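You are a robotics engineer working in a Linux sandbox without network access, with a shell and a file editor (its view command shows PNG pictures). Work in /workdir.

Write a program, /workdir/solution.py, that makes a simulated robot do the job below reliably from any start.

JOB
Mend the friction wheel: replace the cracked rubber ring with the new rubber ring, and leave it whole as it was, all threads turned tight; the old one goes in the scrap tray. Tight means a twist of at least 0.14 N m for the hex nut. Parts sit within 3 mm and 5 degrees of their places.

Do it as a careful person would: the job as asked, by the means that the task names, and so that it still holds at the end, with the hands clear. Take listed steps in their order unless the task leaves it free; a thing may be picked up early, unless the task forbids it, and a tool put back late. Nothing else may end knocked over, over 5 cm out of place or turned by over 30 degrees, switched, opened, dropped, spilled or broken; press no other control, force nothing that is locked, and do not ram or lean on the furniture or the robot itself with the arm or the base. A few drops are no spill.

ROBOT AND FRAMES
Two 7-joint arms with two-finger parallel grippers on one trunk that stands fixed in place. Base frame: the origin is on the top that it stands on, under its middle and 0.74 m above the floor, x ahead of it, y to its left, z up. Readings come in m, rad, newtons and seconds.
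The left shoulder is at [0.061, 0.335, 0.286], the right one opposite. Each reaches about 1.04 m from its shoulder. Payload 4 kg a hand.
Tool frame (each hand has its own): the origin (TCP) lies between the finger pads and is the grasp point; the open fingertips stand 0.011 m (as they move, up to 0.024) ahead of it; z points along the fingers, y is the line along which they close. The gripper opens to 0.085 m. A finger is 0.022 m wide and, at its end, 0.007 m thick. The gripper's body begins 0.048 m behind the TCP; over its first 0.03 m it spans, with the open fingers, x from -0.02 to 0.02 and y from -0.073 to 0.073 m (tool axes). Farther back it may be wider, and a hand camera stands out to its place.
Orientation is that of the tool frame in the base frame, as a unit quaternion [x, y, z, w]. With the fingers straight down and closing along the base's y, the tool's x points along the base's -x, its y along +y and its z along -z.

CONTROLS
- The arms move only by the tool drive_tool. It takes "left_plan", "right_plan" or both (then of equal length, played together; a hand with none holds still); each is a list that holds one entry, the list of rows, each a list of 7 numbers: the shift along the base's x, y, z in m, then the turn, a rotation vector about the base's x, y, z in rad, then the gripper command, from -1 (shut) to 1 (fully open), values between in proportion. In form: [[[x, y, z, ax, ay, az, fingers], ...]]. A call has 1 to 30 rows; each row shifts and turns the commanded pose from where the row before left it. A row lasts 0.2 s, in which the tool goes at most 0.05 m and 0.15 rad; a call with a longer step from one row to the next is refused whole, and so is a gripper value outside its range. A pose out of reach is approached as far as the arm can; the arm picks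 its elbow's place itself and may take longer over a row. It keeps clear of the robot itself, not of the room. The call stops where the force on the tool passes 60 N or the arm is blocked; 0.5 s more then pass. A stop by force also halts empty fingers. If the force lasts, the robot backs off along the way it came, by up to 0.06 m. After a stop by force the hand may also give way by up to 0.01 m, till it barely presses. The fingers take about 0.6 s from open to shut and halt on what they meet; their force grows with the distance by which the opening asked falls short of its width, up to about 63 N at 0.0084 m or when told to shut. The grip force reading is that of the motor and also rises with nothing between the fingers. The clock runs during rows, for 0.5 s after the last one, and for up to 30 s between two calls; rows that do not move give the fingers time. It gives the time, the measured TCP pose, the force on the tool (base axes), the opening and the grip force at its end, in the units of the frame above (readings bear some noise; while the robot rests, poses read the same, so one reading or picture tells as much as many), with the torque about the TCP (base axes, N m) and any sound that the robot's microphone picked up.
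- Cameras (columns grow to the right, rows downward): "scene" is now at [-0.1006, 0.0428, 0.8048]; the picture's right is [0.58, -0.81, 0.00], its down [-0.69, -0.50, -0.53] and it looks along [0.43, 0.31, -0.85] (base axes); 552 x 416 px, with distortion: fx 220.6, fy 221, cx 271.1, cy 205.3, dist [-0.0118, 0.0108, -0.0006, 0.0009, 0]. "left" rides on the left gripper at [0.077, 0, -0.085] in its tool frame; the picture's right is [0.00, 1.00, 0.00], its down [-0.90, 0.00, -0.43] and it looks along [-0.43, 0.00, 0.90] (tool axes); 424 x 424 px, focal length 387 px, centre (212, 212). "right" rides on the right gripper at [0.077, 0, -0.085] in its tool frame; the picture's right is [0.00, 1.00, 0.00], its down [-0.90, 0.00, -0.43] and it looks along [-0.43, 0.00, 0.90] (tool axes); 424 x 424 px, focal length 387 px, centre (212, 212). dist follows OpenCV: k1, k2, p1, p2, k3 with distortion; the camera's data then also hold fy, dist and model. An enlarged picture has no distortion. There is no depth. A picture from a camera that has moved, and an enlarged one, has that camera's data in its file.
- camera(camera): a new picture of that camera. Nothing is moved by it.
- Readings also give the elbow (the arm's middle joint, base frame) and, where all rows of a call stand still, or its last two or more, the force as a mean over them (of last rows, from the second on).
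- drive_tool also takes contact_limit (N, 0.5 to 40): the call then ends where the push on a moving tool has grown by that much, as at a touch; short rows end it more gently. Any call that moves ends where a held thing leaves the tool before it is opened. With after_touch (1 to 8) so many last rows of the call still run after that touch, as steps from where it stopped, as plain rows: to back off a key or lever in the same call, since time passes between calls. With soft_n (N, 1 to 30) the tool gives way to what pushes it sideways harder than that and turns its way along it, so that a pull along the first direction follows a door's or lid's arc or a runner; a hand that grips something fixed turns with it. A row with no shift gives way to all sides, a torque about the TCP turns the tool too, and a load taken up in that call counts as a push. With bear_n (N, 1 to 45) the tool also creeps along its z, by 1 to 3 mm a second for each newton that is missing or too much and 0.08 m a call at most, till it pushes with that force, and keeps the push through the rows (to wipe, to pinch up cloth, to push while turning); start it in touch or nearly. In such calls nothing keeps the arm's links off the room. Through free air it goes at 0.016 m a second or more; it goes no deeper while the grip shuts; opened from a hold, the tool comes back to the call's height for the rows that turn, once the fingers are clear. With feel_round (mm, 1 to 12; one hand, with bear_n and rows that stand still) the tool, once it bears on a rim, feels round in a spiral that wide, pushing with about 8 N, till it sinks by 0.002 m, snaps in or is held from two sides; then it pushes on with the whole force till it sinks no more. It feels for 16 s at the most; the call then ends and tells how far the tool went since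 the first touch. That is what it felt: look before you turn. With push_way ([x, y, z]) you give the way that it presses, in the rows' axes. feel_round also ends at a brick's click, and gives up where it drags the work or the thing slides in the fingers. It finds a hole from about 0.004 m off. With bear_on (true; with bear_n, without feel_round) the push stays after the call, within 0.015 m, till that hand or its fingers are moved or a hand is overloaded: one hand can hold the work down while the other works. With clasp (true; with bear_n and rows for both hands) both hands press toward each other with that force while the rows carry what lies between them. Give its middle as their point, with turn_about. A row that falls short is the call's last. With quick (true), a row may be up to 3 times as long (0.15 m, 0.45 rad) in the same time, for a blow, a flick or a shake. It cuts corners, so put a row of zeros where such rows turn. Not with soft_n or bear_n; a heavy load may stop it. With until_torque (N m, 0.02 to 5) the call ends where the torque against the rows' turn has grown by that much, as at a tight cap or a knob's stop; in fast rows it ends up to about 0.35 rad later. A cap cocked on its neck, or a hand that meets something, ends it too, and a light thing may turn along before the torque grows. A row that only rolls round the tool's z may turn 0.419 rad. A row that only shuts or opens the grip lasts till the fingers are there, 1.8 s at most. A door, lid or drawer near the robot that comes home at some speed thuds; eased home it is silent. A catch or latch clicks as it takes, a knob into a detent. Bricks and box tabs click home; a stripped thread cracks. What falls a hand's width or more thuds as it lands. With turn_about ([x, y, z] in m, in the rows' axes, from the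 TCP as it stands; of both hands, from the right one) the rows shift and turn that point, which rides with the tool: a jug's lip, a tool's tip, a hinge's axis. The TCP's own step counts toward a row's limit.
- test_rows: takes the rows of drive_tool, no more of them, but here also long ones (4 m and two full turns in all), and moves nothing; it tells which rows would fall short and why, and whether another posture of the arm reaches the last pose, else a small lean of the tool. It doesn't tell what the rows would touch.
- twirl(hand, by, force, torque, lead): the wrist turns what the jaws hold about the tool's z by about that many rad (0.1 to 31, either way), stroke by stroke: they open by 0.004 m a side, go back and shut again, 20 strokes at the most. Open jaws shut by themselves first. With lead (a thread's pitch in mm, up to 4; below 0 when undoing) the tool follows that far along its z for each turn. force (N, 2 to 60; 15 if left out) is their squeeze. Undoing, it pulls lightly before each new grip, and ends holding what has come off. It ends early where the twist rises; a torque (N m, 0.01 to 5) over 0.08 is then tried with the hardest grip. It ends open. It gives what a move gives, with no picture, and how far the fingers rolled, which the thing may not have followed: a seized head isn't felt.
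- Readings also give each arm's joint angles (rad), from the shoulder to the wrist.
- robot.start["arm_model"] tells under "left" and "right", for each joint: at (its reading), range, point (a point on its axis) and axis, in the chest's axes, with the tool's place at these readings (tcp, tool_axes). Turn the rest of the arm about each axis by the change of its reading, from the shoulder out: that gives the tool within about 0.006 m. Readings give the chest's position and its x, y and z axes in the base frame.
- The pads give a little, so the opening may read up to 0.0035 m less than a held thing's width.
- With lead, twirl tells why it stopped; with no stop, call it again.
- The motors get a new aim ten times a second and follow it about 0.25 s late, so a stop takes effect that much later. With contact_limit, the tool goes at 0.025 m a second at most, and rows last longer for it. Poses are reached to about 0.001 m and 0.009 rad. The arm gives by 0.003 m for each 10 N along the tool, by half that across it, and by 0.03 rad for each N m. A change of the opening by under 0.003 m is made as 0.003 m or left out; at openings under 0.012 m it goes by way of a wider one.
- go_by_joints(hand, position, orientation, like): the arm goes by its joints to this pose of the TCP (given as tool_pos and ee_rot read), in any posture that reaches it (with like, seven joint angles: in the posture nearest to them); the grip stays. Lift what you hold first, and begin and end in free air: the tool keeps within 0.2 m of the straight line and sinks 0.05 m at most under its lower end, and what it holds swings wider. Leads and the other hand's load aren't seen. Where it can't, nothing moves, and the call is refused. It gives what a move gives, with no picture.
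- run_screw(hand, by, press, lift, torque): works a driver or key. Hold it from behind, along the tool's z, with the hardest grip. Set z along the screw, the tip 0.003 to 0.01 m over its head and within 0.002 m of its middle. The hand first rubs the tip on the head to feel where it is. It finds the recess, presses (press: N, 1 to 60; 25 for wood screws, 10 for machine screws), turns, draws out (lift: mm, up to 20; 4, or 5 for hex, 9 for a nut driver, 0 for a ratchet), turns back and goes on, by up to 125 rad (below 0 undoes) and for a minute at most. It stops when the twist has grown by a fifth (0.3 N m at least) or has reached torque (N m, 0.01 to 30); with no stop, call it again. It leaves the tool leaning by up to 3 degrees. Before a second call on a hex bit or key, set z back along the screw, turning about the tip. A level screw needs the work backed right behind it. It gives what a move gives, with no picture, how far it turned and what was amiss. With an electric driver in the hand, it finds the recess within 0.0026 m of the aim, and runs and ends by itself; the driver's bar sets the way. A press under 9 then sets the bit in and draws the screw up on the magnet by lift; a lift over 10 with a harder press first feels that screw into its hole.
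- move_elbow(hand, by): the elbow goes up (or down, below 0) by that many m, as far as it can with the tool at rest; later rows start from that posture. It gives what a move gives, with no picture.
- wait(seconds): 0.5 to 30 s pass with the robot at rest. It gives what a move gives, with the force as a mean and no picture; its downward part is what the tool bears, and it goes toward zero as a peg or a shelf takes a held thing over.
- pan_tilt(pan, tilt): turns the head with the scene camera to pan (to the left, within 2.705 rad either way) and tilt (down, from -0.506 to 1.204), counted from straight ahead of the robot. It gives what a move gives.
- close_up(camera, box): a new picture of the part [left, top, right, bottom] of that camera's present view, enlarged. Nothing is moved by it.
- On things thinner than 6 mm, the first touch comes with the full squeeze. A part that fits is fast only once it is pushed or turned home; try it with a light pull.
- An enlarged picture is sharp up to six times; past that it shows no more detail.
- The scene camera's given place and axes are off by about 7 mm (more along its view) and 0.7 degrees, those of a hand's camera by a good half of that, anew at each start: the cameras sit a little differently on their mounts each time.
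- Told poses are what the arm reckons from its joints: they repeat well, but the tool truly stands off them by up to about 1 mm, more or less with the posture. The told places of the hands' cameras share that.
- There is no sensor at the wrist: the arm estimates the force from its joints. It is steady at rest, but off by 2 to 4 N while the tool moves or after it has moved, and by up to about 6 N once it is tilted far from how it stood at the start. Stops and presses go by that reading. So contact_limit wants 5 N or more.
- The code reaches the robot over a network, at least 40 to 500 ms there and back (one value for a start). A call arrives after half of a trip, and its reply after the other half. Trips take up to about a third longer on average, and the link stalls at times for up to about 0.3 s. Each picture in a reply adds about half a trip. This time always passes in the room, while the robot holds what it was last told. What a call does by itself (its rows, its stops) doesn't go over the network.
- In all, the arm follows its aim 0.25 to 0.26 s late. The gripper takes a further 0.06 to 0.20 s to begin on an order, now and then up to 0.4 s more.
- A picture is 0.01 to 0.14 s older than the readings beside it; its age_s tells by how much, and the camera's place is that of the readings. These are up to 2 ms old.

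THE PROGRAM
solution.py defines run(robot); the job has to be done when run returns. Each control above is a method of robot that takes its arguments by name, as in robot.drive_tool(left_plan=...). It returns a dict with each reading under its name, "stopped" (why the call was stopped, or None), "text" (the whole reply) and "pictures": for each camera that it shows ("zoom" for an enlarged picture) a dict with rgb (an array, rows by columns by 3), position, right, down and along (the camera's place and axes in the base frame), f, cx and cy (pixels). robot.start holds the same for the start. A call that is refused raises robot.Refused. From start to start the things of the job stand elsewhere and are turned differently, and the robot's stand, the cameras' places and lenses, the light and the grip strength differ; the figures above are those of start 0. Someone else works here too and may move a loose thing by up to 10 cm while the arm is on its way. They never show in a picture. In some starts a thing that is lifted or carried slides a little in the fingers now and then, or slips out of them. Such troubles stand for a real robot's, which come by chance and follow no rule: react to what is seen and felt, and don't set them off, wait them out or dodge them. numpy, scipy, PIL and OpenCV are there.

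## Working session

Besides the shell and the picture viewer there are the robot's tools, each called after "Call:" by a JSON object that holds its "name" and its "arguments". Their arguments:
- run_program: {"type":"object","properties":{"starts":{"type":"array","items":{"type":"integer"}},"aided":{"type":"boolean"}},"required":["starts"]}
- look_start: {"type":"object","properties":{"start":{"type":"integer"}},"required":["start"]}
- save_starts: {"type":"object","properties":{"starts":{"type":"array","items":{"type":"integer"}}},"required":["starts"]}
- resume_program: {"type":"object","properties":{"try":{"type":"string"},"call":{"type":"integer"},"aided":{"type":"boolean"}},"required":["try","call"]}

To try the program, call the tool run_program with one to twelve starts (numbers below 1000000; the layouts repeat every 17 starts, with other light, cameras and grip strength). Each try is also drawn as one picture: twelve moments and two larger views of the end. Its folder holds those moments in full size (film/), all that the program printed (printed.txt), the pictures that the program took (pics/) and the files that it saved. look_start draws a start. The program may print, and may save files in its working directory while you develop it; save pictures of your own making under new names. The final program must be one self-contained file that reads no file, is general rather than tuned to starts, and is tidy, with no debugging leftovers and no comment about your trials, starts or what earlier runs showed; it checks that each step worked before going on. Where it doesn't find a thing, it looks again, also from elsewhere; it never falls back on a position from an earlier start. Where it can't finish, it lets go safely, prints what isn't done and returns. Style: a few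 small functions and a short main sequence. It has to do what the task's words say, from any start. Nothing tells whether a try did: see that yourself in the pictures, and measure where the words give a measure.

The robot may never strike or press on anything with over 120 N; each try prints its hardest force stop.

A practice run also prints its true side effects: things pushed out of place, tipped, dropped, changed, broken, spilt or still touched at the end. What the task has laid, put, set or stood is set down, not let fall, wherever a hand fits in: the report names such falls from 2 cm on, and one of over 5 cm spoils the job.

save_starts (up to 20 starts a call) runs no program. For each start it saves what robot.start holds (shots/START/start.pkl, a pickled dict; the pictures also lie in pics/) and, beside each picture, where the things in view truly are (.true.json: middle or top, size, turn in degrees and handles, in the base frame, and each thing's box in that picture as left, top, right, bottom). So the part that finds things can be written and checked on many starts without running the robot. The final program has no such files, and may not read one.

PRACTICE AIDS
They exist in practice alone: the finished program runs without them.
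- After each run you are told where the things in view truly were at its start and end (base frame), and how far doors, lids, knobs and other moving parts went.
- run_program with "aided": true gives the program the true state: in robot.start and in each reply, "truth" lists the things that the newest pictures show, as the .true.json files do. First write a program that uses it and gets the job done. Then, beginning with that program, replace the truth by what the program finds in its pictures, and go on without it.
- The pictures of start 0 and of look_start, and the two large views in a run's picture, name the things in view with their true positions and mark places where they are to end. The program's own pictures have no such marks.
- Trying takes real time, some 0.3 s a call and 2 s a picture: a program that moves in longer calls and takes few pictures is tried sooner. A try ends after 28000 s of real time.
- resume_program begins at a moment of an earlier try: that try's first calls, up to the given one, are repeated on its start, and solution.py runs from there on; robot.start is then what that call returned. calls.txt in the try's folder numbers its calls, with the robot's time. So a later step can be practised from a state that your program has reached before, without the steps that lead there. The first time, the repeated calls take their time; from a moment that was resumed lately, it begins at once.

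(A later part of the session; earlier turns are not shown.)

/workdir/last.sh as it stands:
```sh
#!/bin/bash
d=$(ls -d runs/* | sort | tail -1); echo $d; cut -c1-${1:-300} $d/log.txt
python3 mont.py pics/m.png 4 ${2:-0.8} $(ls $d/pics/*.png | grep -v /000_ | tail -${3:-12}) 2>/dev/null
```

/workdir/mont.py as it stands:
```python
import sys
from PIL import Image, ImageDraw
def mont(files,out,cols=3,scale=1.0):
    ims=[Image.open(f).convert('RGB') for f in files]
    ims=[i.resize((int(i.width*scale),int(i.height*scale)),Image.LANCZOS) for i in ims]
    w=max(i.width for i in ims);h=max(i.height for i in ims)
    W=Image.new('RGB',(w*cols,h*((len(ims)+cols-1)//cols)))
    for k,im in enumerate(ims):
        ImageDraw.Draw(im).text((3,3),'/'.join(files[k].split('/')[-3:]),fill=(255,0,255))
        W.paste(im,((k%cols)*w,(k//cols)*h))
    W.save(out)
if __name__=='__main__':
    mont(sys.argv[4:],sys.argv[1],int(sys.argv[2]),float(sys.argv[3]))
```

```bash
cd /workdir; ./last.sh 300 0.6 12
```

```text
runs/009_start12
move t=70.4 p [ 0.2198 -0.1882  0.0761] yaw -0.3 tilt 0.49 F [3.9, 1.8, 0.7] T [-0.28, 0.1, -0.04] w 0.0182 gf 0.1 q7 -0.862 
turn t=73.9 p [ 0.2164 -0.1888  0.0764] yaw 119.9 tilt 0.41 F [1.1, 4.1, 1.2] T [-0.02, 0.27, -0.12] w 0.0129 gf 30.7 q7 -2.712 
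0 [0.217, -0.19, 0.056] -90.0 0
back t=76.3 p [ 0.2206 -0.1888  0.0767] yaw -0.2 tilt 0.26 F [4.0, 3.5, 1.9] T [-0.31, 0.1, -0.02] w 0.0191 gf 0.0 q7 -1.553 
turn t=79.2 p [ 0.2163 -0.1884  0.0769] yaw 119.8 tilt 0.41 F [-0.3, 4.1, 1.9] T [-0.15, 0.11, -0.25] w 0.0129 gf 30.8 q7 -2.707 
1 [0.217, -0.19, 0.056] 29.0 0
back t=81.6 p [ 0.2206 -0.1886  0.0767] yaw -0.5 tilt 0.47 F [2.8, 2.2, 0.8] T [-0.1, -0.13, 0.06] w 0.0191 gf 0.1 q7 -1.555 
turn t=84.5 p [ 0.2165 -0.1886  0.0773] yaw 119.7 tilt 0.62 F [-0.8, 2.7, 2.6] T [0.04, 0.13, -0.14] w 0.0129 gf 30.3 q7 -2.702 
2 [0.217, -0.19, 0.056] 150.0 0
back t=86.9 p [ 0.221  -0.1887  0.0772] yaw -0.5 tilt 0.36 F [1.0, 2.2, 0.6] T [-0.21, -0.21, -0.13] w 0.0191 gf 0.2 q7 -1.546 
turn t=90.2 p [ 0.2166 -0.1885  0.0779] yaw 119.7 tilt 0.46 F [0.4, 2.5, 1.4] T [-0.22, 0.43, -0.18] w 0.0129 gf 30.7 q7 -2.716 
3 [0.217, -0.19, 0.057] -90.0 0
back t=92.6 p [ 0.22   -0.1884  0.0782] yaw -0.2 tilt 0.41 F [3.6, 1.5, -1.9] T [-0.03, 0.24, -0.06] w 0.0191 gf 0.2 q7 -1.555 
turn t=95.7 p [ 0.2165 -0.1886  0.0789] yaw 119.7 tilt 0.23 F [-0.2, 0.2, 6.1] T [0.14, 0.35, -0.19] w 0.0129 gf 30.3 q7 -2.714 
4 [0.217, -0.19, 0.057] 29.0 0
back t=98.1 p [ 0.2208 -0.189   0.0789] yaw -0.6 tilt 0.41 F [2.4, 1.8, 1.1] T [-0.22, -0.01, -0.1] w 0.0191 gf 0.1 q7 -1.553 
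turn t=101.0 p [ 0.2167 -0.1886  0.0791] yaw 119.7 tilt 0.49 F [-0.5, 1.9, 4.9] T [-0.03, 0.4, -0.09] w 0.0129 gf 30.6 q7 -2.709 
5 [0.217, -0.19, 0.058] 149.0 0
back t=103.4 p [ 0.2202 -0.1888  0.0793] yaw -0.3 tilt 0.36 F [2.5, 2.9, 1.8] T [-0.32, -0.04, -0.06] w 0.0191 gf 0.0 q7 -1.559 
turn t=106.5 p [ 0.2167 -0.1886  0.0796] yaw 119.9 tilt 0.58 F [0.0, 2.2, 3.7] T [0.05, 0.23, -0.07] w 0.0129 gf 30.5 q7 -2.714 
6 [0.217, -0.19, 0.058] -90.0 0
back t=109.6 p [ 0.2197 -0.1887  0.0794] yaw -0.5 tilt 0.51 F [3.0, 1.6, 0.5] T [-0.07, 0.02, 0.04] w 0.0191 gf 0.0 q7 -1.559 
turn t=112.5 p [ 0.2169 -0.189   0.0799] yaw 120.0 tilt 0.26 F [-1.8, 1.2, 2.7] T [0.15, 0.03, -0.24] w 0.0129 gf 30.8 q7 -2.714 
7 [0.217, -0.19, 0.058] 30.0 0
back t=114.9 p [ 0.22   -0.1887  0.0795] yaw -0.7 tilt 0.67 F [3.1, 0.4, 0.1] T [-0.14, 0.21, -0.24] w 0.0191 gf 0.1 q7 -1.559 
turn t=117.8 p [ 0.217  -0.189   0.0803] yaw 119.8 tilt 0.41 F [-1.1, 4.0, 3.9] T [-0.32, 0.14, -0.08] w 0.0129 gf 30.2 q7 -2.712 
8 [0.217, -0.19, 0.059] 150.0 0
back t=120.2 p [ 0.2194 -0.1889  0.0806] yaw -0.6 tilt 0.49 F [2.8, 3.4, 0.8] T [-0.28, 0.12, -0.11] w 0.0191 gf 0.0 q7 -1.56 
turn t=123.1 p [ 0.2171 -0.1891  0.0809] yaw 119.7 tilt 0.49 F [-1.7, 1.6, 6.2] T [0.02, 0.13, -0.02] w 0.0129 gf 30.7 q7 -2.71 
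9 [0.217, -0.19, 0.059] -90.0 0
back t=125.5 p [ 0.2196 -0.189   0.0808] yaw -0.2 tilt 0.51 F [3.9, 0.7, 1.0] T [-0.19, 0.14, 0.06] w 0.0191 gf 0.1 q7 -1.562 
turn t=128.4 p [ 0.2171 -0.1894  0.0812] yaw 120.0 tilt 0.51 F [-2.3, 3.7, 3.1] T [-0.44, 0.04, -0.11] w 0.0129 gf 30.3 q7 -2.719 
10 [0.217, -0.19, 0.06] 30.0 0
back t=131.3 p [ 0.2191 -0.1885  0.081 ] yaw -0.6 tilt 0.11 F [0.4, 2.5, 3.0] T [-0.04, -0.13, 0.07] w 0.0191 gf 0.1 q7 -1.548 
turn t=134.4 p [ 0.2171 -0.1892  0.0813] yaw 119.9 tilt 0.26 F [-2.5, 1.8, 2.7] T [-0.01, -0.15, -0.1] w 0.0129 gf 30.8 q7 -2.719 
11 [0.217, -0.19, 0.06] 150.0 0
back t=137.0 p [ 0.2188 -0.189   0.0813] yaw -0.2 tilt 0.49 F [0.9, 0.9, 2.4] T [0.0, -0.04, 0.05] w 0.0191 gf 0.1 q7 -1.562 
turn t=139.9 p [ 0.2172 -0.1895  0.0818] yaw 119.9 tilt 0.41 F [2.5, 0.7, 2.9] T [0.05, 0.26, -0.09] w 0.0129 gf 30.6 q7 -2.717 
12 [0.217, -0.19, 0.061] -90.0 0
back t=142.3 p [ 0.2189 -0.1887  0.0814] yaw -0.3 tilt 0.41 F [2.2, 1.4, 1.6] T [-0.19, 0.17, 0.0] w 0.0191 gf 0.0 q7 -1.562 
turn t=145.2 p [ 0.2172 -0.1896  0.082 ] yaw 120.0 tilt 0.23 F [1.4, 3.9, 3.9] T [-0.22, 0.16, -0.14] w 0.0129 gf 31.3 q7 -2.726 
13 [0.217, -0.19, 0.061] 30.0 0
back t=147.6 p [ 0.2181 -0.1895  0.0825] yaw -0.2 tilt 0.26 F [1.1, 2.8, 1.4] T [-0.31, 0.21, -0.09] w 0.0191 gf 0.2 q7 -1.564 
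turn t=150.5 p [ 0.2176 -0.19    0.0827] yaw 119.8 tilt 0.51 F [-0.1, -2.1, 4.0] T [-0.2, 0.09, -0.09] w 0.0129 gf 30.4 q7 -2.717 
14 [0.217, -0.19, 0.061] 150.0 0
back t=153.3 p [ 0.2183 -0.1895  0.0823] yaw -0.2 tilt 0.23 F [1.9, 1.7, 2.3] T [-0.31, 0.09, -0.18] w 0.0191 gf 0.1 q7 -1.562 
turn t=156.3 p [ 0.2175 -0.19    0.0831] yaw 119.5 tilt 0.26 F [-0.9, -0.3, 2.4] T [-0.46, 0.03, -0.15] w 0.0129 gf 30.5 q7 -2.717 
15 [0.217, -0.19, 0.062] -91.0 0
back t=158.8 p [ 0.2179 -0.1889  0.0827] yaw -0.2 tilt 0.34 F [-0.4, 2.1, 0.9] T [-0.43, -0.01, -0.18] w 0.0191 gf 0.0 q7 -1.559 
turn t=161.7 p [ 0.2174 -0.1901  0.083 ] yaw 120.0 tilt 0.41 F [0.4, -1.2, 1.5] T [-0.27, 0.08, -0.11] w 0.0129 gf 30.8 q7 -2.723 
16 [0.217, -0.19, 0.062] 30.0 0
back t=164.3 p [ 0.2186 -0.1893  0.0832] yaw -0.3 tilt 0.34 F [0.4, 1.2, 1.7] T [-0.25, 0.18, -0.2] w 0.0191 gf 0.0 q7 -1.56 
turn t=167.2 p [ 0.2174 -0.1896  0.083 ] yaw 119.7 tilt 0.26 F [-0.5, -2.9, 1.0] T [-0.22, 0.15, -0.05] w 0.0129 gf 30.9 q7 -2.719 
17 [0.218, -0.189, 0.062] 150.0 0
back t=169.9 p [ 0.218  -0.1893  0.0835] yaw -0.2 tilt 0.23 F [0.9, 1.7, -0.2] T [-0.38, 0.17, -0.14] w 0.0191 gf 0.0 q7 -1.564 
turn t=172.8 p [ 0.2172 -0.1895  0.0833] yaw 119.6 tilt 0.11 F [1.7, 1.5, 1.2] T [-0.31, 0.31, -0.05] w 0.0129 gf 29.8 q7 -2.721 
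18 [0.217, -0.189, 0.062] -90.0 0
back t=175.2 p [ 0.2187 -0.1891  0.0842] yaw -0.2 tilt 0.41 F [2.0, 0.9, 0.4] T [-0.3, 0.28, -0.06] w 0.0191 gf 0.1 q7 -1.569 
turn t=178.1 p [ 0.2174 -0.1894  0.0837] yaw 119.7 tilt 0.23 F [1.0, -0.1, 1.4] T [-0.28, 0.31, -0.07] w 0.0129 gf 30.1 q7 -2.723 
19 [0.218, -0.189, 0.063] 30.0 0
back t=180.5 p [ 0.2182 -0.1895  0.0845] yaw -0.5 tilt 0.41 F [0.8, 1.0, 2.4] T [-0.24, 0.09, -0.01] w 0.0191 gf 0.0 q7 -1.566 
turn t=183.4 p [ 0.2177 -0.19    0.0845] yaw 119.7 tilt 0.47 F [0.5, -1.4, 1.6] T [-0.36, -0.03, -0.01] w 0.0129 gf 30.6 q7 -2.723 
20 [0.217, -0.189, 0.063] 150.0 0
back t=185.8 p [ 0.2179 -0.1892  0.0846] yaw -0.5 tilt 0.51 F [-0.5, 2.3, 1.1] T [-0.5, 0.01, -0.12] w 0.0191 gf 0.0 q7 -1.566 
turn t=188.7 p [ 0.2175 -0.1896  0.0847] yaw 119.7 tilt 0.51 F [0.5, -1.0, 0.8] T [-0.41, 0.21, -0.03] w 0.0129 gf 30.5 q7 -2.719 
21 [0.217, -0.189, 0.063] -90.0 0
back t=191.3 p [ 0.2182 -0.1894  0.0851] yaw -0.2 tilt 0.49 F [0.4, -0.6, -0.1] T [-0.04, -0.05, -0.22] w 0.0191 gf 0.0 q7 -1.569 
```

View /workdir/pics/m.png

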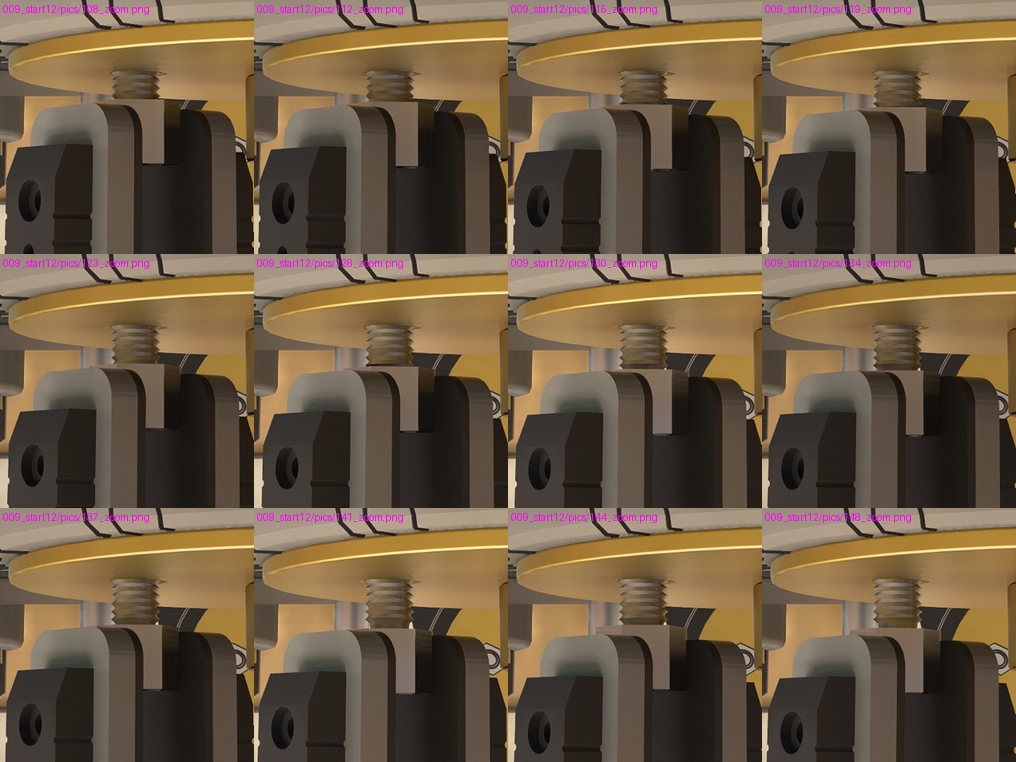

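```bash
cd /workdir; cat > lib.py <<'E'
import numpy as np, math, builtins
from scipy.spatial.transform import Rotation as Rot
_log=open('log.txt','w')
def print(*a,**k): builtins.print(*a,file=_log,flush=True)
D=math.radians
np.set_printoptions(precision=4, suppress=True, linewidth=200)
def wrap(a,p=2*math.pi): return (a+p/2)%p-p/2
def down(yaw):
    c,s=math.cos(yaw),math.sin(yaw)
    return Rot.from_matrix(np.array([[c,s,0],[s,-c,0],[0,0,-1.]]))
def gcmd(w): return float(np.clip(w/0.085*2-1,-1,1))
class Arm:
    def __init__(s,robot,side,w=0.085):
        s.robot=robot; s.side=side; s.r=robot.start if 'clock' in robot.start else robot.wait(seconds=0.5); s.g=gcmd(w)
        s.sh=np.array([0.061,0.335 if side=='left' else -0.335]); s.sync(); s.quiet=False
    def sync(s): s.cp=s.pos; s.cr=s.rot
    def az(s,p): return math.atan2(p[1]-s.sh[1],p[0]-s.sh[0])
    def take(s,r,tag=''):
        s.r=r
        if not s.quiet or r['stopped']: print(tag,'t=%.1f'%r['clock'],'p',s.pos,'e',np.round((s.pos-s.cp)*1000,1),'yaw %.1f'%math.degrees(s.yaw),'tilt %.1f'%s.tilt,'F',r[s.side+'_force'],'Tz',r[s.side+'_ft_torque'][2],'w',r[s.side+'_gripper_width'],'gf',r[s.side+'_grasp_force'],'q37',r[s.side+'_joint angles'][2::4],head(r)[:200])
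        if r['stopped']: s.sync()
        return r
    @property
    def pos(s): return np.array(s.r[s.side+'_tool_pos'])
    @property
    def rot(s): return Rot.from_quat(s.r[s.side+'_ee_rot'])
    @property
    def yaw(s):
        m=s.rot.as_matrix(); return math.atan2(m[1,0],m[0,0])
    @property
    def cyaw(s):
        m=s.cr.as_matrix(); return math.atan2(m[1,0],m[0,0])
    @property
    def tilt(s): return math.degrees(math.acos(min(1,-s.rot.as_matrix()[2,2])))
    def rows(s,rows,tag='rows',**kw):
        s.g=rows[-1][6]
        for r in rows: s.cp=s.cp+r[:3]; s.cr=Rot.from_rotvec(r[3:6])*s.cr
        return s.take(s.robot.drive_tool(**{s.side+'_plan':[[list(map(float,r)) for r in rows]]},**kw),tag)
    def plan(s,p=None,yaw=None,w=None,step=0.045,astep=0.14,hold=0,rot=None,turn=None):
        p=s.cp if p is None else np.array(p,float)
        d=p-s.cp; a=np.zeros(3)
        if rot is not None: a=(rot*s.cr.inv()).as_rotvec()
        if yaw is not None:
            q7=s.r[s.side+'_joint angles'][6]
            a[2]=wrap(yaw-s.az(p))+s.az(p)-(s.az(s.cp)-q7+wrap(s.cyaw-s.az(s.cp)+q7))
        if turn is not None: a[2]=turn
        g=s.g if w is None else gcmd(w)
        n=max(1,math.ceil(np.linalg.norm(d)/step),math.ceil(np.linalg.norm(a)/astep))
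        return [[*(d/n),*(a/n),g]]*n+[[0]*6+[g]]*hold
    def move(s,p=None,yaw=None,w=None,step=0.045,astep=0.14,hold=0,tag='move',rot=None,turn=None,**kw):
        rows=s.plan(p,yaw,w,step,astep,hold,rot,turn)
        for i in range(0,len(rows),30):
            r=s.rows(rows[i:i+30],tag,**kw)
            if r['stopped']: break
        return r
    def test(s,rows):
        r=s.robot.test_rows(**{s.side+'_plan':[[list(map(float,r)) for r in rows]]}); return r
def truth(r,names=('hex nut',)):
    print('   TRUE',*[(t['name'][:7],t.get('centre'),t['yaw'],t.get('tilt')) for t in r.get('truth',[]) if t['name'] in names])
def thing(r,name): return [t for t in r['truth'] if t['name']==name]
def head(r):
    return ' | '.join(l for l in r['text'].split('\n') if not l.startswith(('left','right','chest','head','clock')))
E
cat > solution.py <<'E'
import sys; sys.path.insert(0,'/workdir')
from lib import *
def run(robot):
    W=np.array(thing(robot.start,'side plate')[0]['centre'])
    A=Arm(robot,'left' if W[1]<0 else 'right')
    A.move([W[0]+0.08,W[1]+(0.1 if W[1]<0 else -0.1),0.25])
    A.move([W[0],W[1],0.16],0)
    r=robot.camera(camera=A.side); truth(r)
    nuts=[np.array(t['centre']) for t in thing(r,'hex nut')]
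    for n in nuts:
      for z in (0.078,0.137):
        A.quiet=True
        A.move([n[0],n[1],0.137],0,w=0.02)
        A.move([n[0],n[1],z])
        A.quiet=False
        for sg in (1,-1):
            r=A.test([[0,0,0,0,0,sg*D(10),A.g]]*18); print(n,z,sg,r['text'][:400], [k for k in r.keys()] if sg>0 and z<0.1 and n is nuts[0] else '')
    n=nuts[0]
    A.move([n[0],n[1],0.137]);A.move([n[0],n[1],0.076],hold=1)
    for k in range(5):
        A.move(w=0,hold=2)
        A.move(turn=D(12),astep=0.04,hold=2)
        truth(robot.camera(camera=A.side))
        A.move(w=0.02,hold=1)
        A.move(turn=-D(10))
E
```

```text
(no output)
```

Call:
{"name": "run_program", "arguments": {"starts": [2,6,10], "aided": true}}

```text
start 2: the program ran to its end; ended at 65 s after 54 calls; force stops 0; side effects: none; picture: runs/010_start2/film.png
truly, at the start (base frame, m): new rubber ring middle [0.248, -0.514, 0.007], turned 108.0 degrees; side plate middle [0.2, -0.32, 0.056], turned 90.0 degrees; cracked rubber ring middle [0.2, -0.32, 0.04], turned 90.0 degrees; scrap top [0.278, -0.074, 0.004], turned 113.0 degrees; scrap tray middle [0.278, -0.074, 0.015], turned 113.0 degrees
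truly, at the end (base frame, m): new rubber ring middle [0.248, -0.514, 0.007], turned 108.0 degrees; side plate middle [0.2, -0.32, 0.056], turned 90.0 degrees; hex nut middle [0.217, -0.35, 0.055], turned 90.0 degrees; hex nut middle [0.217, -0.29, 0.055], turned 90.0 degrees; cracked rubber ring middle [0.2, -0.32, 0.04], turned 90.0 degrees; socket wrench middle [0.075, -0.169, 0.057], turned 109.0 degrees; wrench stand middle [0.075, -0.169, 0.019], turned 109.0 degrees; scrap tray middle [0.278, -0.074, 0.015], turned 113.0 degrees; leaflet middle [-0.147, -0.271, 0.133], turned 88.0 degrees

start 6: the program ran to its end; ended at 58 s after 54 calls; force stops 0; side effects: none; picture: runs/010_start6/film.png
truly, at the start (base frame, m): new rubber ring middle [0.315, 0.055, 0.007], turned 58.0 degrees; side plate middle [0.15, 0.13, 0.056], turned 90.0 degrees; cracked rubber ring middle [0.15, 0.13, 0.04], turned 90.0 degrees; scrap top [0.234, 0.346, 0.004], turned 86.0 degrees; scrap tray middle [0.234, 0.346, 0.015], turned 86.0 degrees
truly, at the end (base frame, m): side plate middle [0.15, 0.13, 0.056], turned 90.0 degrees; hex nut middle [0.168, 0.1, 0.055], turned 90.0 degrees; cracked rubber ring middle [0.15, 0.13, 0.04], turned 90.0 degrees; scrap top [0.234, 0.346, 0.004], turned 86.0 degrees; socket wrench middle [0.002, 0.2, 0.057], turned 88.0 degrees; wrench stand middle [0.002, 0.2, 0.019], turned 88.0 degrees; scrap tray middle [0.234, 0.346, 0.015], turned 86.0 degrees; leaflet middle [-0.199, 0.149, 0.133], turned 91.0 degrees

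start 10: the program ran to its end; ended at 51 s after 54 calls; force stops 0; side effects: none; picture: runs/010_start10/film.png
truly, at the start (base frame, m): new rubber ring middle [0.208, 0.237, 0.007], turned 96.0 degrees; side plate middle [0.15, 0.07, 0.056], turned -90.0 degrees; cracked rubber ring middle [0.15, 0.07, 0.04], turned -90.0 degrees; scrap top [0.07, -0.179, 0.004], turned -88.0 degrees; gearbox oil bottle middle [0.579, 0.4, 0.528], turned -107.0 degrees; leaflet middle [0.449, 0.081, 0.133], turned -88.0 degrees; socket wrench middle [0.255, -0.139, 0.057], turned -63.0 degrees; wrench stand middle [0.255, -0.139, 0.019], turned -63.0 degrees
truly, at the end (base frame, m): new rubber ring middle [0.208, 0.237, 0.007], turned 96.0 degrees; side plate middle [0.15, 0.07, 0.056], turned -90.0 degrees; hex nut middle [0.185, 0.07, 0.055], turned -90.0 degrees; hex nut middle [0.133, 0.04, 0.055], turned -90.0 degrees; cracked rubber ring middle [0.15, 0.07, 0.04], turned -90.0 degrees; scrap top [0.07, -0.179, 0.004], turned -88.0 degrees; socket wrench middle [0.255, -0.139, 0.057], turned -63.0 degrees; gearbox oil bottle middle [0.579, 0.4, 0.528], turned -107.0 degrees; wrench stand middle [0.255, -0.139, 0.019], turned -63.0 degrees; scrap tray middle [0.07, -0.179, 0.015], turned -88.0 degrees; leaflet middle [0.449, 0.081, 0.133], turned -88.0 degrees
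```

```bash
cd /workdir; for d in $(ls -d runs/* | tail -3); do echo $d; cut -c1-330 $d/log.txt | grep -v "w 0.020[0-9]"; done
```

```text
runs/010_start10
move t=1.5 p [ 0.2297 -0.0302  0.2505] e [-0.3 -0.2  0.5] yaw 180.0 tilt 0.1 F [1.4, 1.1, 0.7] Tz 0.09 w 0.0852 gf 0.0 q37 [-0.15, 2.058] 
move t=6.2 p [0.1648 0.0497 0.1774] e [ 14.8 -20.3  17.4] yaw -35.4 tilt 0.2 F [1.2, 0.8, 1.3] Tz 0.09 w 0.0852 gf 0.1 q37 [-2.114, 3.065] 
   TRUE ('hex nut', [0.185, 0.07, 0.055], -90.0, 0) ('hex nut', [0.133, 0.1, 0.055], -90.0, 0) ('hex nut', [0.133, 0.04, 0.055], -90.0, 0)
[0.185 0.07  0.055] 0.078 1 right hand would fall short: row 1, 2, 3, 4, 5, 6, 7, 8, 9, 10, 11, 12, 13, 14, 15, 16, 17, 18 (row 1: joint 6, 7 at its end (1 is at the shoulder); short by 0.001 m and 0.157 rad; another posture of the arm reaches the last pose) ['stopped', 'text', 'right hand would fall short', 'truth', 'pictures']
[0.185 0.07  0.055] 0.078 -1 every row is in reach 
[0.185 0.07  0.055] 0.137 1 right hand would fall short: row 1, 2, 3, 4, 5, 6, 7, 8, 9, 10, 11, 12, 13, 14, 15, 16, 17, 18 (row 1: joint 6, 7 at its end (1 is at the shoulder); short by 0.001 m and 0.175 rad; another posture of the arm reaches the last pose) 
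[0.185 0.07  0.055] 0.137 -1 every row is in reach 
[0.133 0.1   0.055] 0.078 1 right hand would fall short: row 1, 2, 3, 4, 5, 6, 7, 8, 9, 10, 11, 12, 13, 14, 15, 16, 17, 18 (row 1: joint 6, 7 at its end (1 is at the shoulder); short by 0.001 m and 0.07 rad; another posture of the arm reaches the last pose) 
[0.133 0.1   0.055] 0.078 -1 every row is in reach 
[0.133 0.1   0.055] 0.137 1 right hand would fall short: row 1, 2, 3, 4, 5, 6, 7, 8, 9, 10, 11, 12, 13, 14, 15, 16, 17, 18 (row 1: joint 6, 7 at its end (1 is at the shoulder); short by 0.001 m and 0.087 rad; another posture of the arm reaches the last pose) 
[0.133 0.1   0.055] 0.137 -1 every row is in reach 
[0.133 0.04  0.055] 0.078 1 right hand would fall short: row 2, 3, 4, 5, 6, 7, 8, 9, 10, 11, 12, 13, 14, 15, 16, 17, 18 (row 2: joint 6, 7 at its end (1 is at the shoulder); short by 0.001 m and 0.087 rad; another posture of the arm reaches the last pose) 
[0.133 0.04  0.055] 0.078 -1 every row is in reach 
[0.133 0.04  0.055] 0.137 1 right hand would fall short: row 2, 3, 4, 5, 6, 7, 8, 9, 10, 11, 12, 13, 14, 15, 16, 17, 18 (row 2: joint 6, 7 at its end (1 is at the shoulder); short by 0.002 m and 0.087 rad; another posture of the arm reaches the last pose) 
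[0.133 0.04  0.055] 0.137 -1 every row is in reach 
move t=19.6 p [0.1668 0.0486 0.175 ] e [-18.2 -21.4  38. ] yaw -35.9 tilt 0.3 F [-0.1, 0.7, -0.2] Tz 0.11 w 0.0195 gf 0.0 q37 [-2.112, 3.061] 
move t=20.8 p [0.1664 0.0481 0.1145] e [-18.6 -21.9  38.5] yaw -35.7 tilt 0.3 F [1.0, 1.3, 0.9] Tz 0.13 w 0.0195 gf 0.1 q37 [-2.012, 3.058] 
move t=22.4 p [0.1665 0.0482 0.1147] e [-18.5 -21.8  38.7] yaw -35.5 tilt 0.4 F [1.8, 0.7, 0.8] Tz 0.17 w 0.0 gf 56.0 q37 [-2.012, 3.065] 
move t=24.6 p [0.1609 0.045  0.1144] e [-24.1 -25.   38.4] yaw -32.8 tilt 0.9 F [1.6, 1.3, 1.8] Tz 0.1 w 0.0 gf 56.3 q37 [-2.063, 3.061] 
   TRUE ('hex nut', [0.185, 0.07, 0.055], -90.0, 0) ('hex nut', [0.133, 0.1, 0.055], -90.0, 0) ('hex nut', [0.133, 0.04, 0.055], -90.0, 0)
move t=28.6 p [0.1608 0.0446 0.1148] e [-24.2 -25.4  38.8] yaw -42.6 tilt 1.1 F [1.2, 0.2, -1.0] Tz 0.06 w 0.0 gf 56.1 q37 [-1.953, 2.923] 
move t=30.7 p [0.1603 0.0444 0.1142] e [-24.7 -25.6  38.2] yaw -32.6 tilt 1.0 F [0.3, 1.1, 0.6] Tz 0.05 w 0.0 gf 56.2 q37 [-2.07, 3.06] 
   TRUE ('hex nut', [0.185, 0.07, 0.055], -90.0, 0) ('hex nut', [0.133, 0.1, 0.055], -90.0, 0) ('hex nut', [0.133, 0.04, 0.055], -90.0, 0)
move t=34.7 p [0.1599 0.0441 0.1145] e [-25.1 -25.9  38.5] yaw -42.5 tilt 1.3 F [1.1, 1.0, -0.3] Tz -0.01 w 0.0 gf 55.8 q37 [-1.953, 2.918] 
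move t=36.9 p [0.1589 0.0435 0.1146] e [-26.1 -26.5  38.6] yaw -32.2 tilt 1.3 F [1.6, 0.0, 0.0] Tz 0.19 w 0.0 gf 55.8 q37 [-2.07, 3.056] 
   TRUE ('hex nut', [0.185, 0.07, 0.055], -90.0, 0) ('hex nut', [0.133, 0.1, 0.055], -90.0, 0) ('hex nut', [0.133, 0.04, 0.055], -90.0, 0)
move t=40.5 p [0.1589 0.0436 0.1145] e [-26.1 -26.4  38.5] yaw -42.5 tilt 1.5 F [2.2, 1.1, -0.1] Tz 0.07 w 0.0 gf 55.9 q37 [-1.951, 2.916] 
move t=42.7 p [0.1585 0.043  0.1142] e [-26.5 -27.   38.2] yaw -32.1 tilt 1.2 F [1.7, 0.3, 0.4] Tz 0.04 w 0.0 gf 55.8 q37 [-2.068, 3.058] 
   TRUE ('hex nut', [0.185, 0.07, 0.055], -90.0, 0) ('hex nut', [0.133, 0.1, 0.055], -90.0, 0) ('hex nut', [0.133, 0.04, 0.055], -90.0, 0)
move t=46.5 p [0.1586 0.0431 0.1147] e [-26.4 -26.9  38.7] yaw -42.0 tilt 1.5 F [0.3, 1.0, -1.1] Tz -0.05 w 0.0 gf 55.8 q37 [-1.951, 2.918] 
move t=48.6 p [0.1576 0.0419 0.1145] e [-27.4 -28.1  38.5] yaw -31.7 tilt 1.3 F [0.4, 0.9, 0.1] Tz 0.12 w 0.0 gf 56.7 q37 [-2.07, 3.058] 
   TRUE ('hex nut', [0.185, 0.07, 0.055], -90.0, 0) ('hex nut', [0.133, 0.1, 0.055], -90.0, 0) ('hex nut', [0.133, 0.04, 0.055], -90.0, 0)
runs/010_start2
move t=2.6 p [ 0.2809 -0.2202  0.2507] e [ 0.9 -0.2  0.7] yaw 180.0 tilt 0.1 F [0.8, 0.4, 0.8] Tz -0.04 w 0.0852 gf 0.1 q37 [0.082, 1.988] 
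move t=8.7 p [ 0.2001 -0.3185  0.16  ] e [0.1 1.5 0. ] yaw 0.0 tilt 0.2 F [0.5, 1.4, 0.6] Tz -0.05 w 0.0852 gf 0.0 q37 [0.693, -1.119] 
   TRUE ('hex nut', [0.165, -0.32, 0.055], 90.0, 0) ('hex nut', [0.217, -0.35, 0.055], 90.0, 0) ('hex nut', [0.217, -0.29, 0.055], 90.0, 0)
[ 0.165 -0.32   0.055] 0.078 1 left hand would fall short: row 13, 14, 15, 16, 17, 18 (row 13: joint 7 at its end (1 is at the shoulder); short by 0.0 m and 0.087 rad; no clear posture reaches the last pose from here; it does with the tool turned by [-0.192, 0.192, 0.0] rad about the base axes) ['stopped', 'text', 'left hand wou
[ 0.165 -0.32   0.055] 0.078 -1 left hand would fall short: row 14, 15, 16, 17, 18 (row 14: the arm would meet the other arm; short by 0.0 m and 0.192 rad; no clear posture reaches the last pose from here; it does with the tool turned by [-0.192, 0.192, 0.0] rad about the base axes) 
[ 0.165 -0.32   0.055] 0.137 1 left hand would fall short: row 13, 14, 15, 16, 17, 18 (row 13: joint 7 at its end (1 is at the shoulder); short by 0.0 m and 0.14 rad; no clear posture reaches the last pose from here; it does with the tool turned by [-0.367, 0.367, 0.0] rad about the base axes) 
[ 0.165 -0.32   0.055] 0.137 -1 left hand would fall short: row 14, 15, 16, 17, 18 (row 14: the arm would meet the other arm; short by 0.0 m and 0.209 rad; no clear posture reaches the last pose from here; it does with the tool turned by [-0.367, 0.367, 0.0] rad about the base axes) 
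[ 0.217 -0.35   0.055] 0.078 1 left hand would fall short: row 13, 14, 15, 16, 17, 18 (row 13: joint 7 at its end (1 is at the shoulder); short by 0.001 m and 0.209 rad; another posture of the arm reaches the last pose) 
[ 0.217 -0.35   0.055] 0.078 -1 every row is in reach 
[ 0.217 -0.35   0.055] 0.137 1 left hand would fall short: row 12, 13, 14, 15, 16, 17, 18 (row 12: joint 7 at its end (1 is at the shoulder); short by 0.002 m and 0.105 rad; another posture of the arm reaches the last pose) 
[ 0.217 -0.35   0.055] 0.137 -1 every row is in reach 
[ 0.217 -0.29   0.055] 0.078 1 left hand would fall short: row 14, 15, 16, 17, 18 (row 14: joint 7 at its end (1 is at the shoulder); short by 0.002 m and 0.087 rad; another posture of the arm reaches the last pose) 
[ 0.217 -0.29   0.055] 0.078 -1 every row is in reach 
[ 0.217 -0.29   0.055] 0.137 1 left hand would fall short: row 14, 15, 16, 17, 18 (row 14: joint 7 at its end (1 is at the shoulder); short by 0.002 m and 0.14 rad; another posture of the arm reaches the last pose) 
[ 0.217 -0.29   0.055] 0.137 -1 every row is in reach 
move t=30.9 p [ 0.1874 -0.3189  0.0916] e [22.4  1.1 15.6] yaw 0.1 tilt 0.2 F [0.5, -0.2, 0.5] Tz 0.1 w 0.0 gf 45.0 q37 [0.476, -1.176] 
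move t=33.3 p [ 0.1874 -0.3192  0.0914] e [22.4  0.8 15.4] yaw 11.9 tilt 0.2 F [1.1, 0.3, 1.4] Tz 0.12 w 0.0 gf 44.7 q37 [0.511, -1.368] 
   TRUE ('hex nut', [0.217, -0.35, 0.055], 90.0, 0) ('hex nut', [0.217, -0.29, 0.055], 90.0, 0)
move t=38.0 p [ 0.1877 -0.3193  0.0917] e [22.7  0.7 15.7] yaw 2.1 tilt 0.2 F [0.4, 0.2, 1.3] Tz 0.06 w 0.0 gf 51.1 q37 [0.476, -1.213] 
move t=40.4 p [ 0.1874 -0.3185  0.0915] e [22.4  1.5 15.5] yaw 14.1 tilt 0.2 F [0.1, 0.5, 0.5] Tz 0.15 w 0.0 gf 50.8 q37 [0.511, -1.407] 
   TRUE ('hex nut', [0.217, -0.35, 0.055], 90.0, 0) ('hex nut', [0.217, -0.29, 0.055], 90.0, 0)
move t=45.2 p [ 0.1878 -0.3192  0.0916] e [22.8  0.8 15.6] yaw 4.2 tilt 0.2 F [0.3, 0.6, 0.0] Tz 0.14 w 0.0 gf 51.3 q37 [0.475, -1.25] 
move t=47.5 p [ 0.1879 -0.3191  0.0915] e [22.9  0.9 15.5] yaw 16.1 tilt 0.2 F [0.4, -0.4, 0.8] Tz -0.01 w 0.0 gf 51.6 q37 [0.51, -1.442] 
   TRUE ('hex nut', [0.217, -0.35, 0.055], 90.0, 0) ('hex nut', [0.217, -0.29, 0.055], 90.0, 0)
move t=52.2 p [ 0.1875 -0.3191  0.0917] e [22.5  0.9 15.7] yaw 6.2 tilt 0.1 F [0.4, 0.0, 1.1] Tz 0.03 w 0.0 gf 51.3 q37 [0.499, -1.274] 
move t=54.6 p [ 0.1879 -0.3191  0.0919] e [22.9  0.9 15.9] yaw 17.9 tilt 0.2 F [0.9, 0.3, 1.2] Tz -0.02 w 0.0 gf 51.0 q37 [0.532, -1.464] 
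   TRUE ('hex nut', [0.217, -0.35, 0.055], 90.0, 0) ('hex nut', [0.217, -0.29, 0.055], 90.0, 0)
move t=59.5 p [ 0.1879 -0.3193  0.0917] e [22.9  0.7 15.7] yaw 8.0 tilt 0.1 F [1.0, 1.6, 0.5] Tz -0.03 w 0.0 gf 51.1 q37 [0.496, -1.306] 
move t=61.8 p [ 0.188  -0.3189  0.0914] e [23.   1.1 15.4] yaw 19.8 tilt 0.1 F [1.1, -0.1, 0.5] Tz 0.09 w 0.0 gf 51.0 q37 [0.531, -1.496] 
   TRUE ('hex nut', [0.217, -0.35, 0.055], 90.0, 0) ('hex nut', [0.217, -0.29, 0.055], 90.0, 0)
runs/010_start6
move t=2.0 p [0.2295 0.0301 0.2504] e [-0.5  0.1  0.4] yaw 180.0 tilt 0.1 F [0.2, -2.1, 0.2] Tz 0.04 w 0.0851 gf 0.0 q37 [-0.017, 2.007] 
move t=6.6 p [0.1681 0.1046 0.1814] e [ 18.1 -25.4  21.4] yaw -43.4 tilt 0.3 F [-0.9, -1.1, 0.9] Tz 0.08 w 0.0851 gf 0.1 q37 [-2.072, 3.056] 
   TRUE ('hex nut', [0.115, 0.13, 0.055], 90.0, 0) ('hex nut', [0.168, 0.1, 0.055], 90.0, 0) ('hex nut', [0.168, 0.16, 0.055], 90.0, 0)
[0.115 0.13  0.055] 0.078 1 right hand would fall short: row 1, 2, 3, 4, 5, 6, 7, 8, 9, 10, 11, 12, 13, 14, 15, 16, 17, 18 (row 1: joint 6, 7 at its end (1 is at the shoulder); short by 0.0 m and 0.052 rad; another posture of the arm reaches the last pose) ['stopped', 'text', 'right hand would fall short', 'truth', 'pictures']
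[0.115 0.13  0.055] 0.078 -1 every row is in reach 
[0.115 0.13  0.055] 0.137 1 right hand would fall short: row 1, 2, 3, 4, 5, 6, 7, 8, 9, 10, 11, 12, 13, 14, 15, 16, 17, 18 (row 1: joint 6, 7 at its end (1 is at the shoulder); short by 0.001 m and 0.07 rad; another posture of the arm reaches the last pose) 
[0.115 0.13  0.055] 0.137 -1 every row is in reach 
[0.168 0.1   0.055] 0.078 1 right hand would fall short: row 1, 2, 3, 4, 5, 6, 7, 8, 9, 10, 11, 12, 13, 14, 15, 16, 17, 18 (row 1: joint 6, 7 at its end (1 is at the shoulder); short by 0.001 m and 0.14 rad; another posture of the arm reaches the last pose) 
[0.168 0.1   0.055] 0.078 -1 every row is in reach 
[0.168 0.1   0.055] 0.137 1 right hand would fall short: row 1, 2, 3, 4, 5, 6, 7, 8, 9, 10, 11, 12, 13, 14, 15, 16, 17, 18 (row 1: joint 6, 7 at its end (1 is at the shoulder); short by 0.001 m and 0.14 rad; another posture of the arm reaches the last pose) 
[0.168 0.1   0.055] 0.137 -1 every row is in reach 
[0.168 0.16  0.055] 0.078 1 right hand would fall short: row 1, 2, 3, 4, 5, 6, 7, 8, 9, 10, 11, 12, 13, 14, 15, 16, 17, 18 (row 1: joint 6, 7 at its end (1 is at the shoulder); short by 0.001 m and 0.175 rad; another posture of the arm reaches the last pose) 
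[0.168 0.16  0.055] 0.078 -1 every row is in reach 
[0.168 0.16  0.055] 0.137 1 right hand would fall short: row 1, 2, 3, 4, 5, 6, 7, 8, 9, 10, 11, 12, 13, 14, 15, 16, 17, 18 (row 1: joint 6, 7 at its end (1 is at the shoulder); short by 0.001 m and 0.175 rad; another posture of the arm reaches the last pose) 
[0.168 0.16  0.055] 0.137 -1 every row is in reach 
move t=23.4 p [0.1316 0.0586 0.1588] e [ 16.6 -71.4  21.8] yaw -43.5 tilt 0.7 F [1.0, -0.1, -0.8] Tz 0.01 w 0.02 gf 0.0 q37 [-1.92, 2.904] 
move t=24.7 p [0.1315 0.059  0.0974] e [ 16.5 -71.   21.4] yaw -43.4 tilt 0.3 F [0.6, -1.2, 1.3] Tz 0.1 w 0.02 gf 0.0 q37 [-1.831, 2.887] 
move t=26.3 p [0.1314 0.059  0.0975] e [ 16.4 -71.   21.5] yaw -43.4 tilt 0.3 F [0.8, -1.2, 1.2] Tz 0.11 w 0.0 gf 43.2 q37 [-1.831, 2.887] 
move t=28.6 p [0.1316 0.0584 0.0972] e [ 16.6 -71.6  21.2] yaw -31.5 tilt 0.3 F [0.0, 0.7, -0.2] Tz 0.08 w 0.0 gf 43.4 q37 [-1.951, 3.061] 
   TRUE ('hex nut', [0.115, 0.13, 0.055], 90.0, 0) ('hex nut', [0.168, 0.1, 0.055], 90.0, 0)
move t=30.2 p [0.1317 0.0585 0.0974] e [ 16.7 -71.5  21.4] yaw -31.5 tilt 0.3 F [0.0, 0.7, -0.3] Tz 0.09 w 0.02 gf 0.1 q37 [-1.95, 3.061] 
move t=31.3 p [0.1325 0.0587 0.0973] e [ 17.5 -71.3  21.3] yaw -41.5 tilt 0.5 F [-1.2, -0.2, 1.0] Tz 0.12 w 0.02 gf 0.1 q37 [-1.833, 2.92] 
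move t=32.8 p [0.1313 0.0584 0.0976] e [ 16.3 -71.6  21.6] yaw -41.5 tilt 0.3 F [-1.1, -0.5, 0.6] Tz 0.09 w 0.0 gf 43.2 q37 [-1.834, 2.916] 
move t=35.2 p [0.1307 0.0578 0.0974] e [ 15.7 -72.2  21.4] yaw -29.7 tilt 0.7 F [0.2, 0.0, 0.7] Tz 0.16 w 0.0 gf 43.4 q37 [-2.051, 3.058] 
   TRUE ('hex nut', [0.115, 0.13, 0.055], 90.0, 0) ('hex nut', [0.168, 0.1, 0.055], 90.0, 0)
move t=37.0 p [0.1308 0.0579 0.0976] e [ 15.8 -72.1  21.6] yaw -29.7 tilt 0.7 F [0.5, 0.1, 0.8] Tz 0.15 w 0.02 gf 0.0 q37 [-2.051, 3.056] 
move t=38.1 p [0.1315 0.0587 0.0977] e [ 16.5 -71.3  21.7] yaw -39.4 tilt 0.5 F [-1.4, -1.8, -0.1] Tz -0.04 w 0.02 gf 0.1 q37 [-1.937, 2.922] 
move t=39.6 p [0.132  0.0591 0.0978] e [ 17.  -70.9  21.8] yaw -39.6 tilt 0.5 F [-1.5, -1.1, 0.0] Tz 0.0 w 0.0 gf 43.4 q37 [-1.937, 2.918] 
move t=41.9 p [0.1306 0.0576 0.098 ] e [ 15.6 -72.4  22. ] yaw -29.5 tilt 0.5 F [-0.6, -2.5, 0.3] Tz 0.17 w 0.0 gf 43.6 q37 [-2.053, 3.058] 
   TRUE ('hex nut', [0.115, 0.13, 0.055], 90.0, 0) ('hex nut', [0.168, 0.1, 0.055], 90.0, 0)
move t=43.5 p [0.1306 0.0577 0.0981] e [ 15.6 -72.3  22.1] yaw -29.5 tilt 0.5 F [-0.5, -2.6, 0.3] Tz 0.15 w 0.02 gf 0.2 q37 [-2.053, 3.058] 
move t=44.5 p [0.1307 0.0579 0.0982] e [ 15.7 -72.1  22.2] yaw -39.7 tilt 0.3 F [-1.2, -1.1, 1.0] Tz -0.06 w 0.02 gf 0.1 q37 [-1.939, 2.915] 
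move t=46.2 p [0.1308 0.0579 0.0981] e [ 15.8 -72.1  22.1] yaw -39.6 tilt 0.3 F [-1.2, -1.1, 1.0] Tz -0.06 w 0.0 gf 43.4 q37 [-1.941, 2.916] 
move t=48.5 p [0.1294 0.0574 0.0981] e [ 14.4 -72.6  22.1] yaw -29.5 tilt 0.5 F [-0.5, -1.1, 0.0] Tz 0.11 w 0.0 gf 43.0 q37 [-2.054, 3.056] 
   TRUE ('hex nut', [0.115, 0.13, 0.055], 90.0, 0) ('hex nut', [0.168, 0.1, 0.055], 90.0, 0)
move t=50.3 p [0.1295 0.0574 0.0982] e [ 14.5 -72.6  22.2] yaw -29.5 tilt 0.5 F [-0.5, -1.0, 0.0] Tz 0.09 w 0.02 gf 0.0 q37 [-2.054, 3.056] 
move t=51.4 p [0.1294 0.057  0.0981] e [ 14.4 -73.   22.1] yaw -39.3 tilt 0.7 F [-1.0, -0.9, 2.2] Tz 0.14 w 0.02 gf 0.0 q37 [-1.937, 2.908] 
move t=53.1 p [0.1297 0.0571 0.0982] e [ 14.7 -72.9  22.2] yaw -39.3 tilt 0.7 F [-0.7, -1.0, 2.3] Tz 0.15 w 0.0 gf 43.0 q37 [-1.937, 2.911] 
move t=55.4 p [0.129  0.0568 0.0981] e [ 14.  -73.2  22.1] yaw -29.2 tilt 0.5 F [0.7, -2.2, 0.9] Tz 0.03 w 0.0 gf 42.5 q37 [-2.056, 3.058] 
   TRUE ('hex nut', [0.115, 0.13, 0.055], 90.0, 0) ('hex nut', [0.168, 0.1, 0.055], 90.0, 0)
move t=57.2 p [0.1291 0.0569 0.0982] e [ 14.1 -73.1  22.2] yaw -28.8 tilt 0.5 F [0.8, -2.4, 0.6] Tz 0.0 w 0.02 gf 0.1 q37 [-2.056, 3.067] 
move t=58.3 p [0.1294 0.0564 0.0982] e [ 14.4 -73.6  22.2] yaw -39.3 tilt 0.7 F [1.1, 0.6, 0.0] Tz 0.03 w 0.02 gf 0.2 q37 [-1.937, 2.908] 
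```

```bash
cd /workdir; python3 - <<'E'
s=open('lib.py').read()
s=s.replace("q7=s.r[s.side+'_joint angles'][6]\n","q7=s.r[s.side+'_joint angles'][6]*(1 if s.side=='left' else -1)\n")
s=s.replace("""l.startswith(('left','right','chest','head','clock'))""","""l.startswith(('left_','right_','left joints','right joints','chest','head','clock'))""")
s=s.replace("if r['stopped']: s.sync()","if r['stopped'] or np.linalg.norm(s.pos-s.cp)>0.006: s.sync()")
s=s.replace("if not s.quiet or r['stopped']:","if not s.quiet or head(r):")
open('lib.py','w').write(s)
E
cat > solution.py <<'E'
import sys; sys.path.insert(0,'/workdir')
from lib import *
def run(robot):
    W=np.array(thing(robot.start,'side plate')[0]['centre'])
    A=Arm(robot,'left'); B=Arm(robot,'right')
    A.move([W[0]+0.08,W[1]+0.1,0.25])
    A.move([W[0]+0.03,W[1],0.16],0,w=0.02)
    print(A.r['text'])
    def probe():
        for z in (0.137,0.076):
            out=[]
            for yaw in (-120,-90,-60,-30,0,30,60,90):
                rows=A.plan([0.23,W[1],z],D(yaw),step=1,astep=1)+[[-0.04,0,0,0,0,0,A.g]]+[[-0.005,0,0,0,0,0,A.g]]*10
                t=A.test(rows)['text']
                n=len(rows)-10
                out.append((yaw,'ok' if 'every' in t else round(0.19-0.005*(int(t.split('(row ')[1].split(':')[0])-n),3)))
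            print(z,out,t[-200:])
    probe()
    robot.close_up(camera='scene',box=[230,60,460,300])
    for p,yaw in (([0.06,-0.72,0.35],-90),([0.42,-0.6,0.45],-90),([0.45,-0.335,0.55],-90)):
        A.move([0.33,-0.1,0.16],0)
        B.r=A.r;B.move(p,D(yaw)); print(B.r['right_joint angles'],B.r['right_elbow'])
        A.r=B.r;A.move([W[0]+0.03,W[1],0.16],0)
        probe()
        robot.camera(camera='scene')
E
```

```text
(no output)
```

Call:
{"name": "run_program", "arguments": {"starts": [2], "aided": true}}

```text
start 2: the program ran to its end; ended at 50 s after 79 calls; force stops 0; side effects: none; picture: runs/011_start2/film.png
truly, at the start (base frame, m): new rubber ring middle [0.248, -0.514, 0.007], turned 108.0 degrees; side plate middle [0.2, -0.32, 0.056], turned 90.0 degrees; cracked rubber ring middle [0.2, -0.32, 0.04], turned 90.0 degrees; scrap top [0.278, -0.074, 0.004], turned 113.0 degrees; scrap tray middle [0.278, -0.074, 0.015], turned 113.0 degrees
truly, at the end (base frame, m): new rubber ring middle [0.248, -0.514, 0.007], turned 108.0 degrees; side plate middle [0.2, -0.32, 0.056], turned 90.0 degrees; hex nut middle [0.165, -0.32, 0.055], turned 90.0 degrees; hex nut middle [0.217, -0.35, 0.055], turned 90.0 degrees; hex nut middle [0.217, -0.29, 0.055], turned 90.0 degrees; cracked rubber ring middle [0.2, -0.32, 0.04], turned 90.0 degrees; scrap top [0.278, -0.074, 0.004], turned 113.0 degrees; socket wrench middle [0.075, -0.169, 0.057], turned 109.0 degrees; wrench stand middle [0.075, -0.169, 0.019], turned 109.0 degrees; scrap tray middle [0.278, -0.074, 0.015], turned 113.0 degrees; leaflet middle [-0.147, -0.271, 0.133], turned 88.0 degrees
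```

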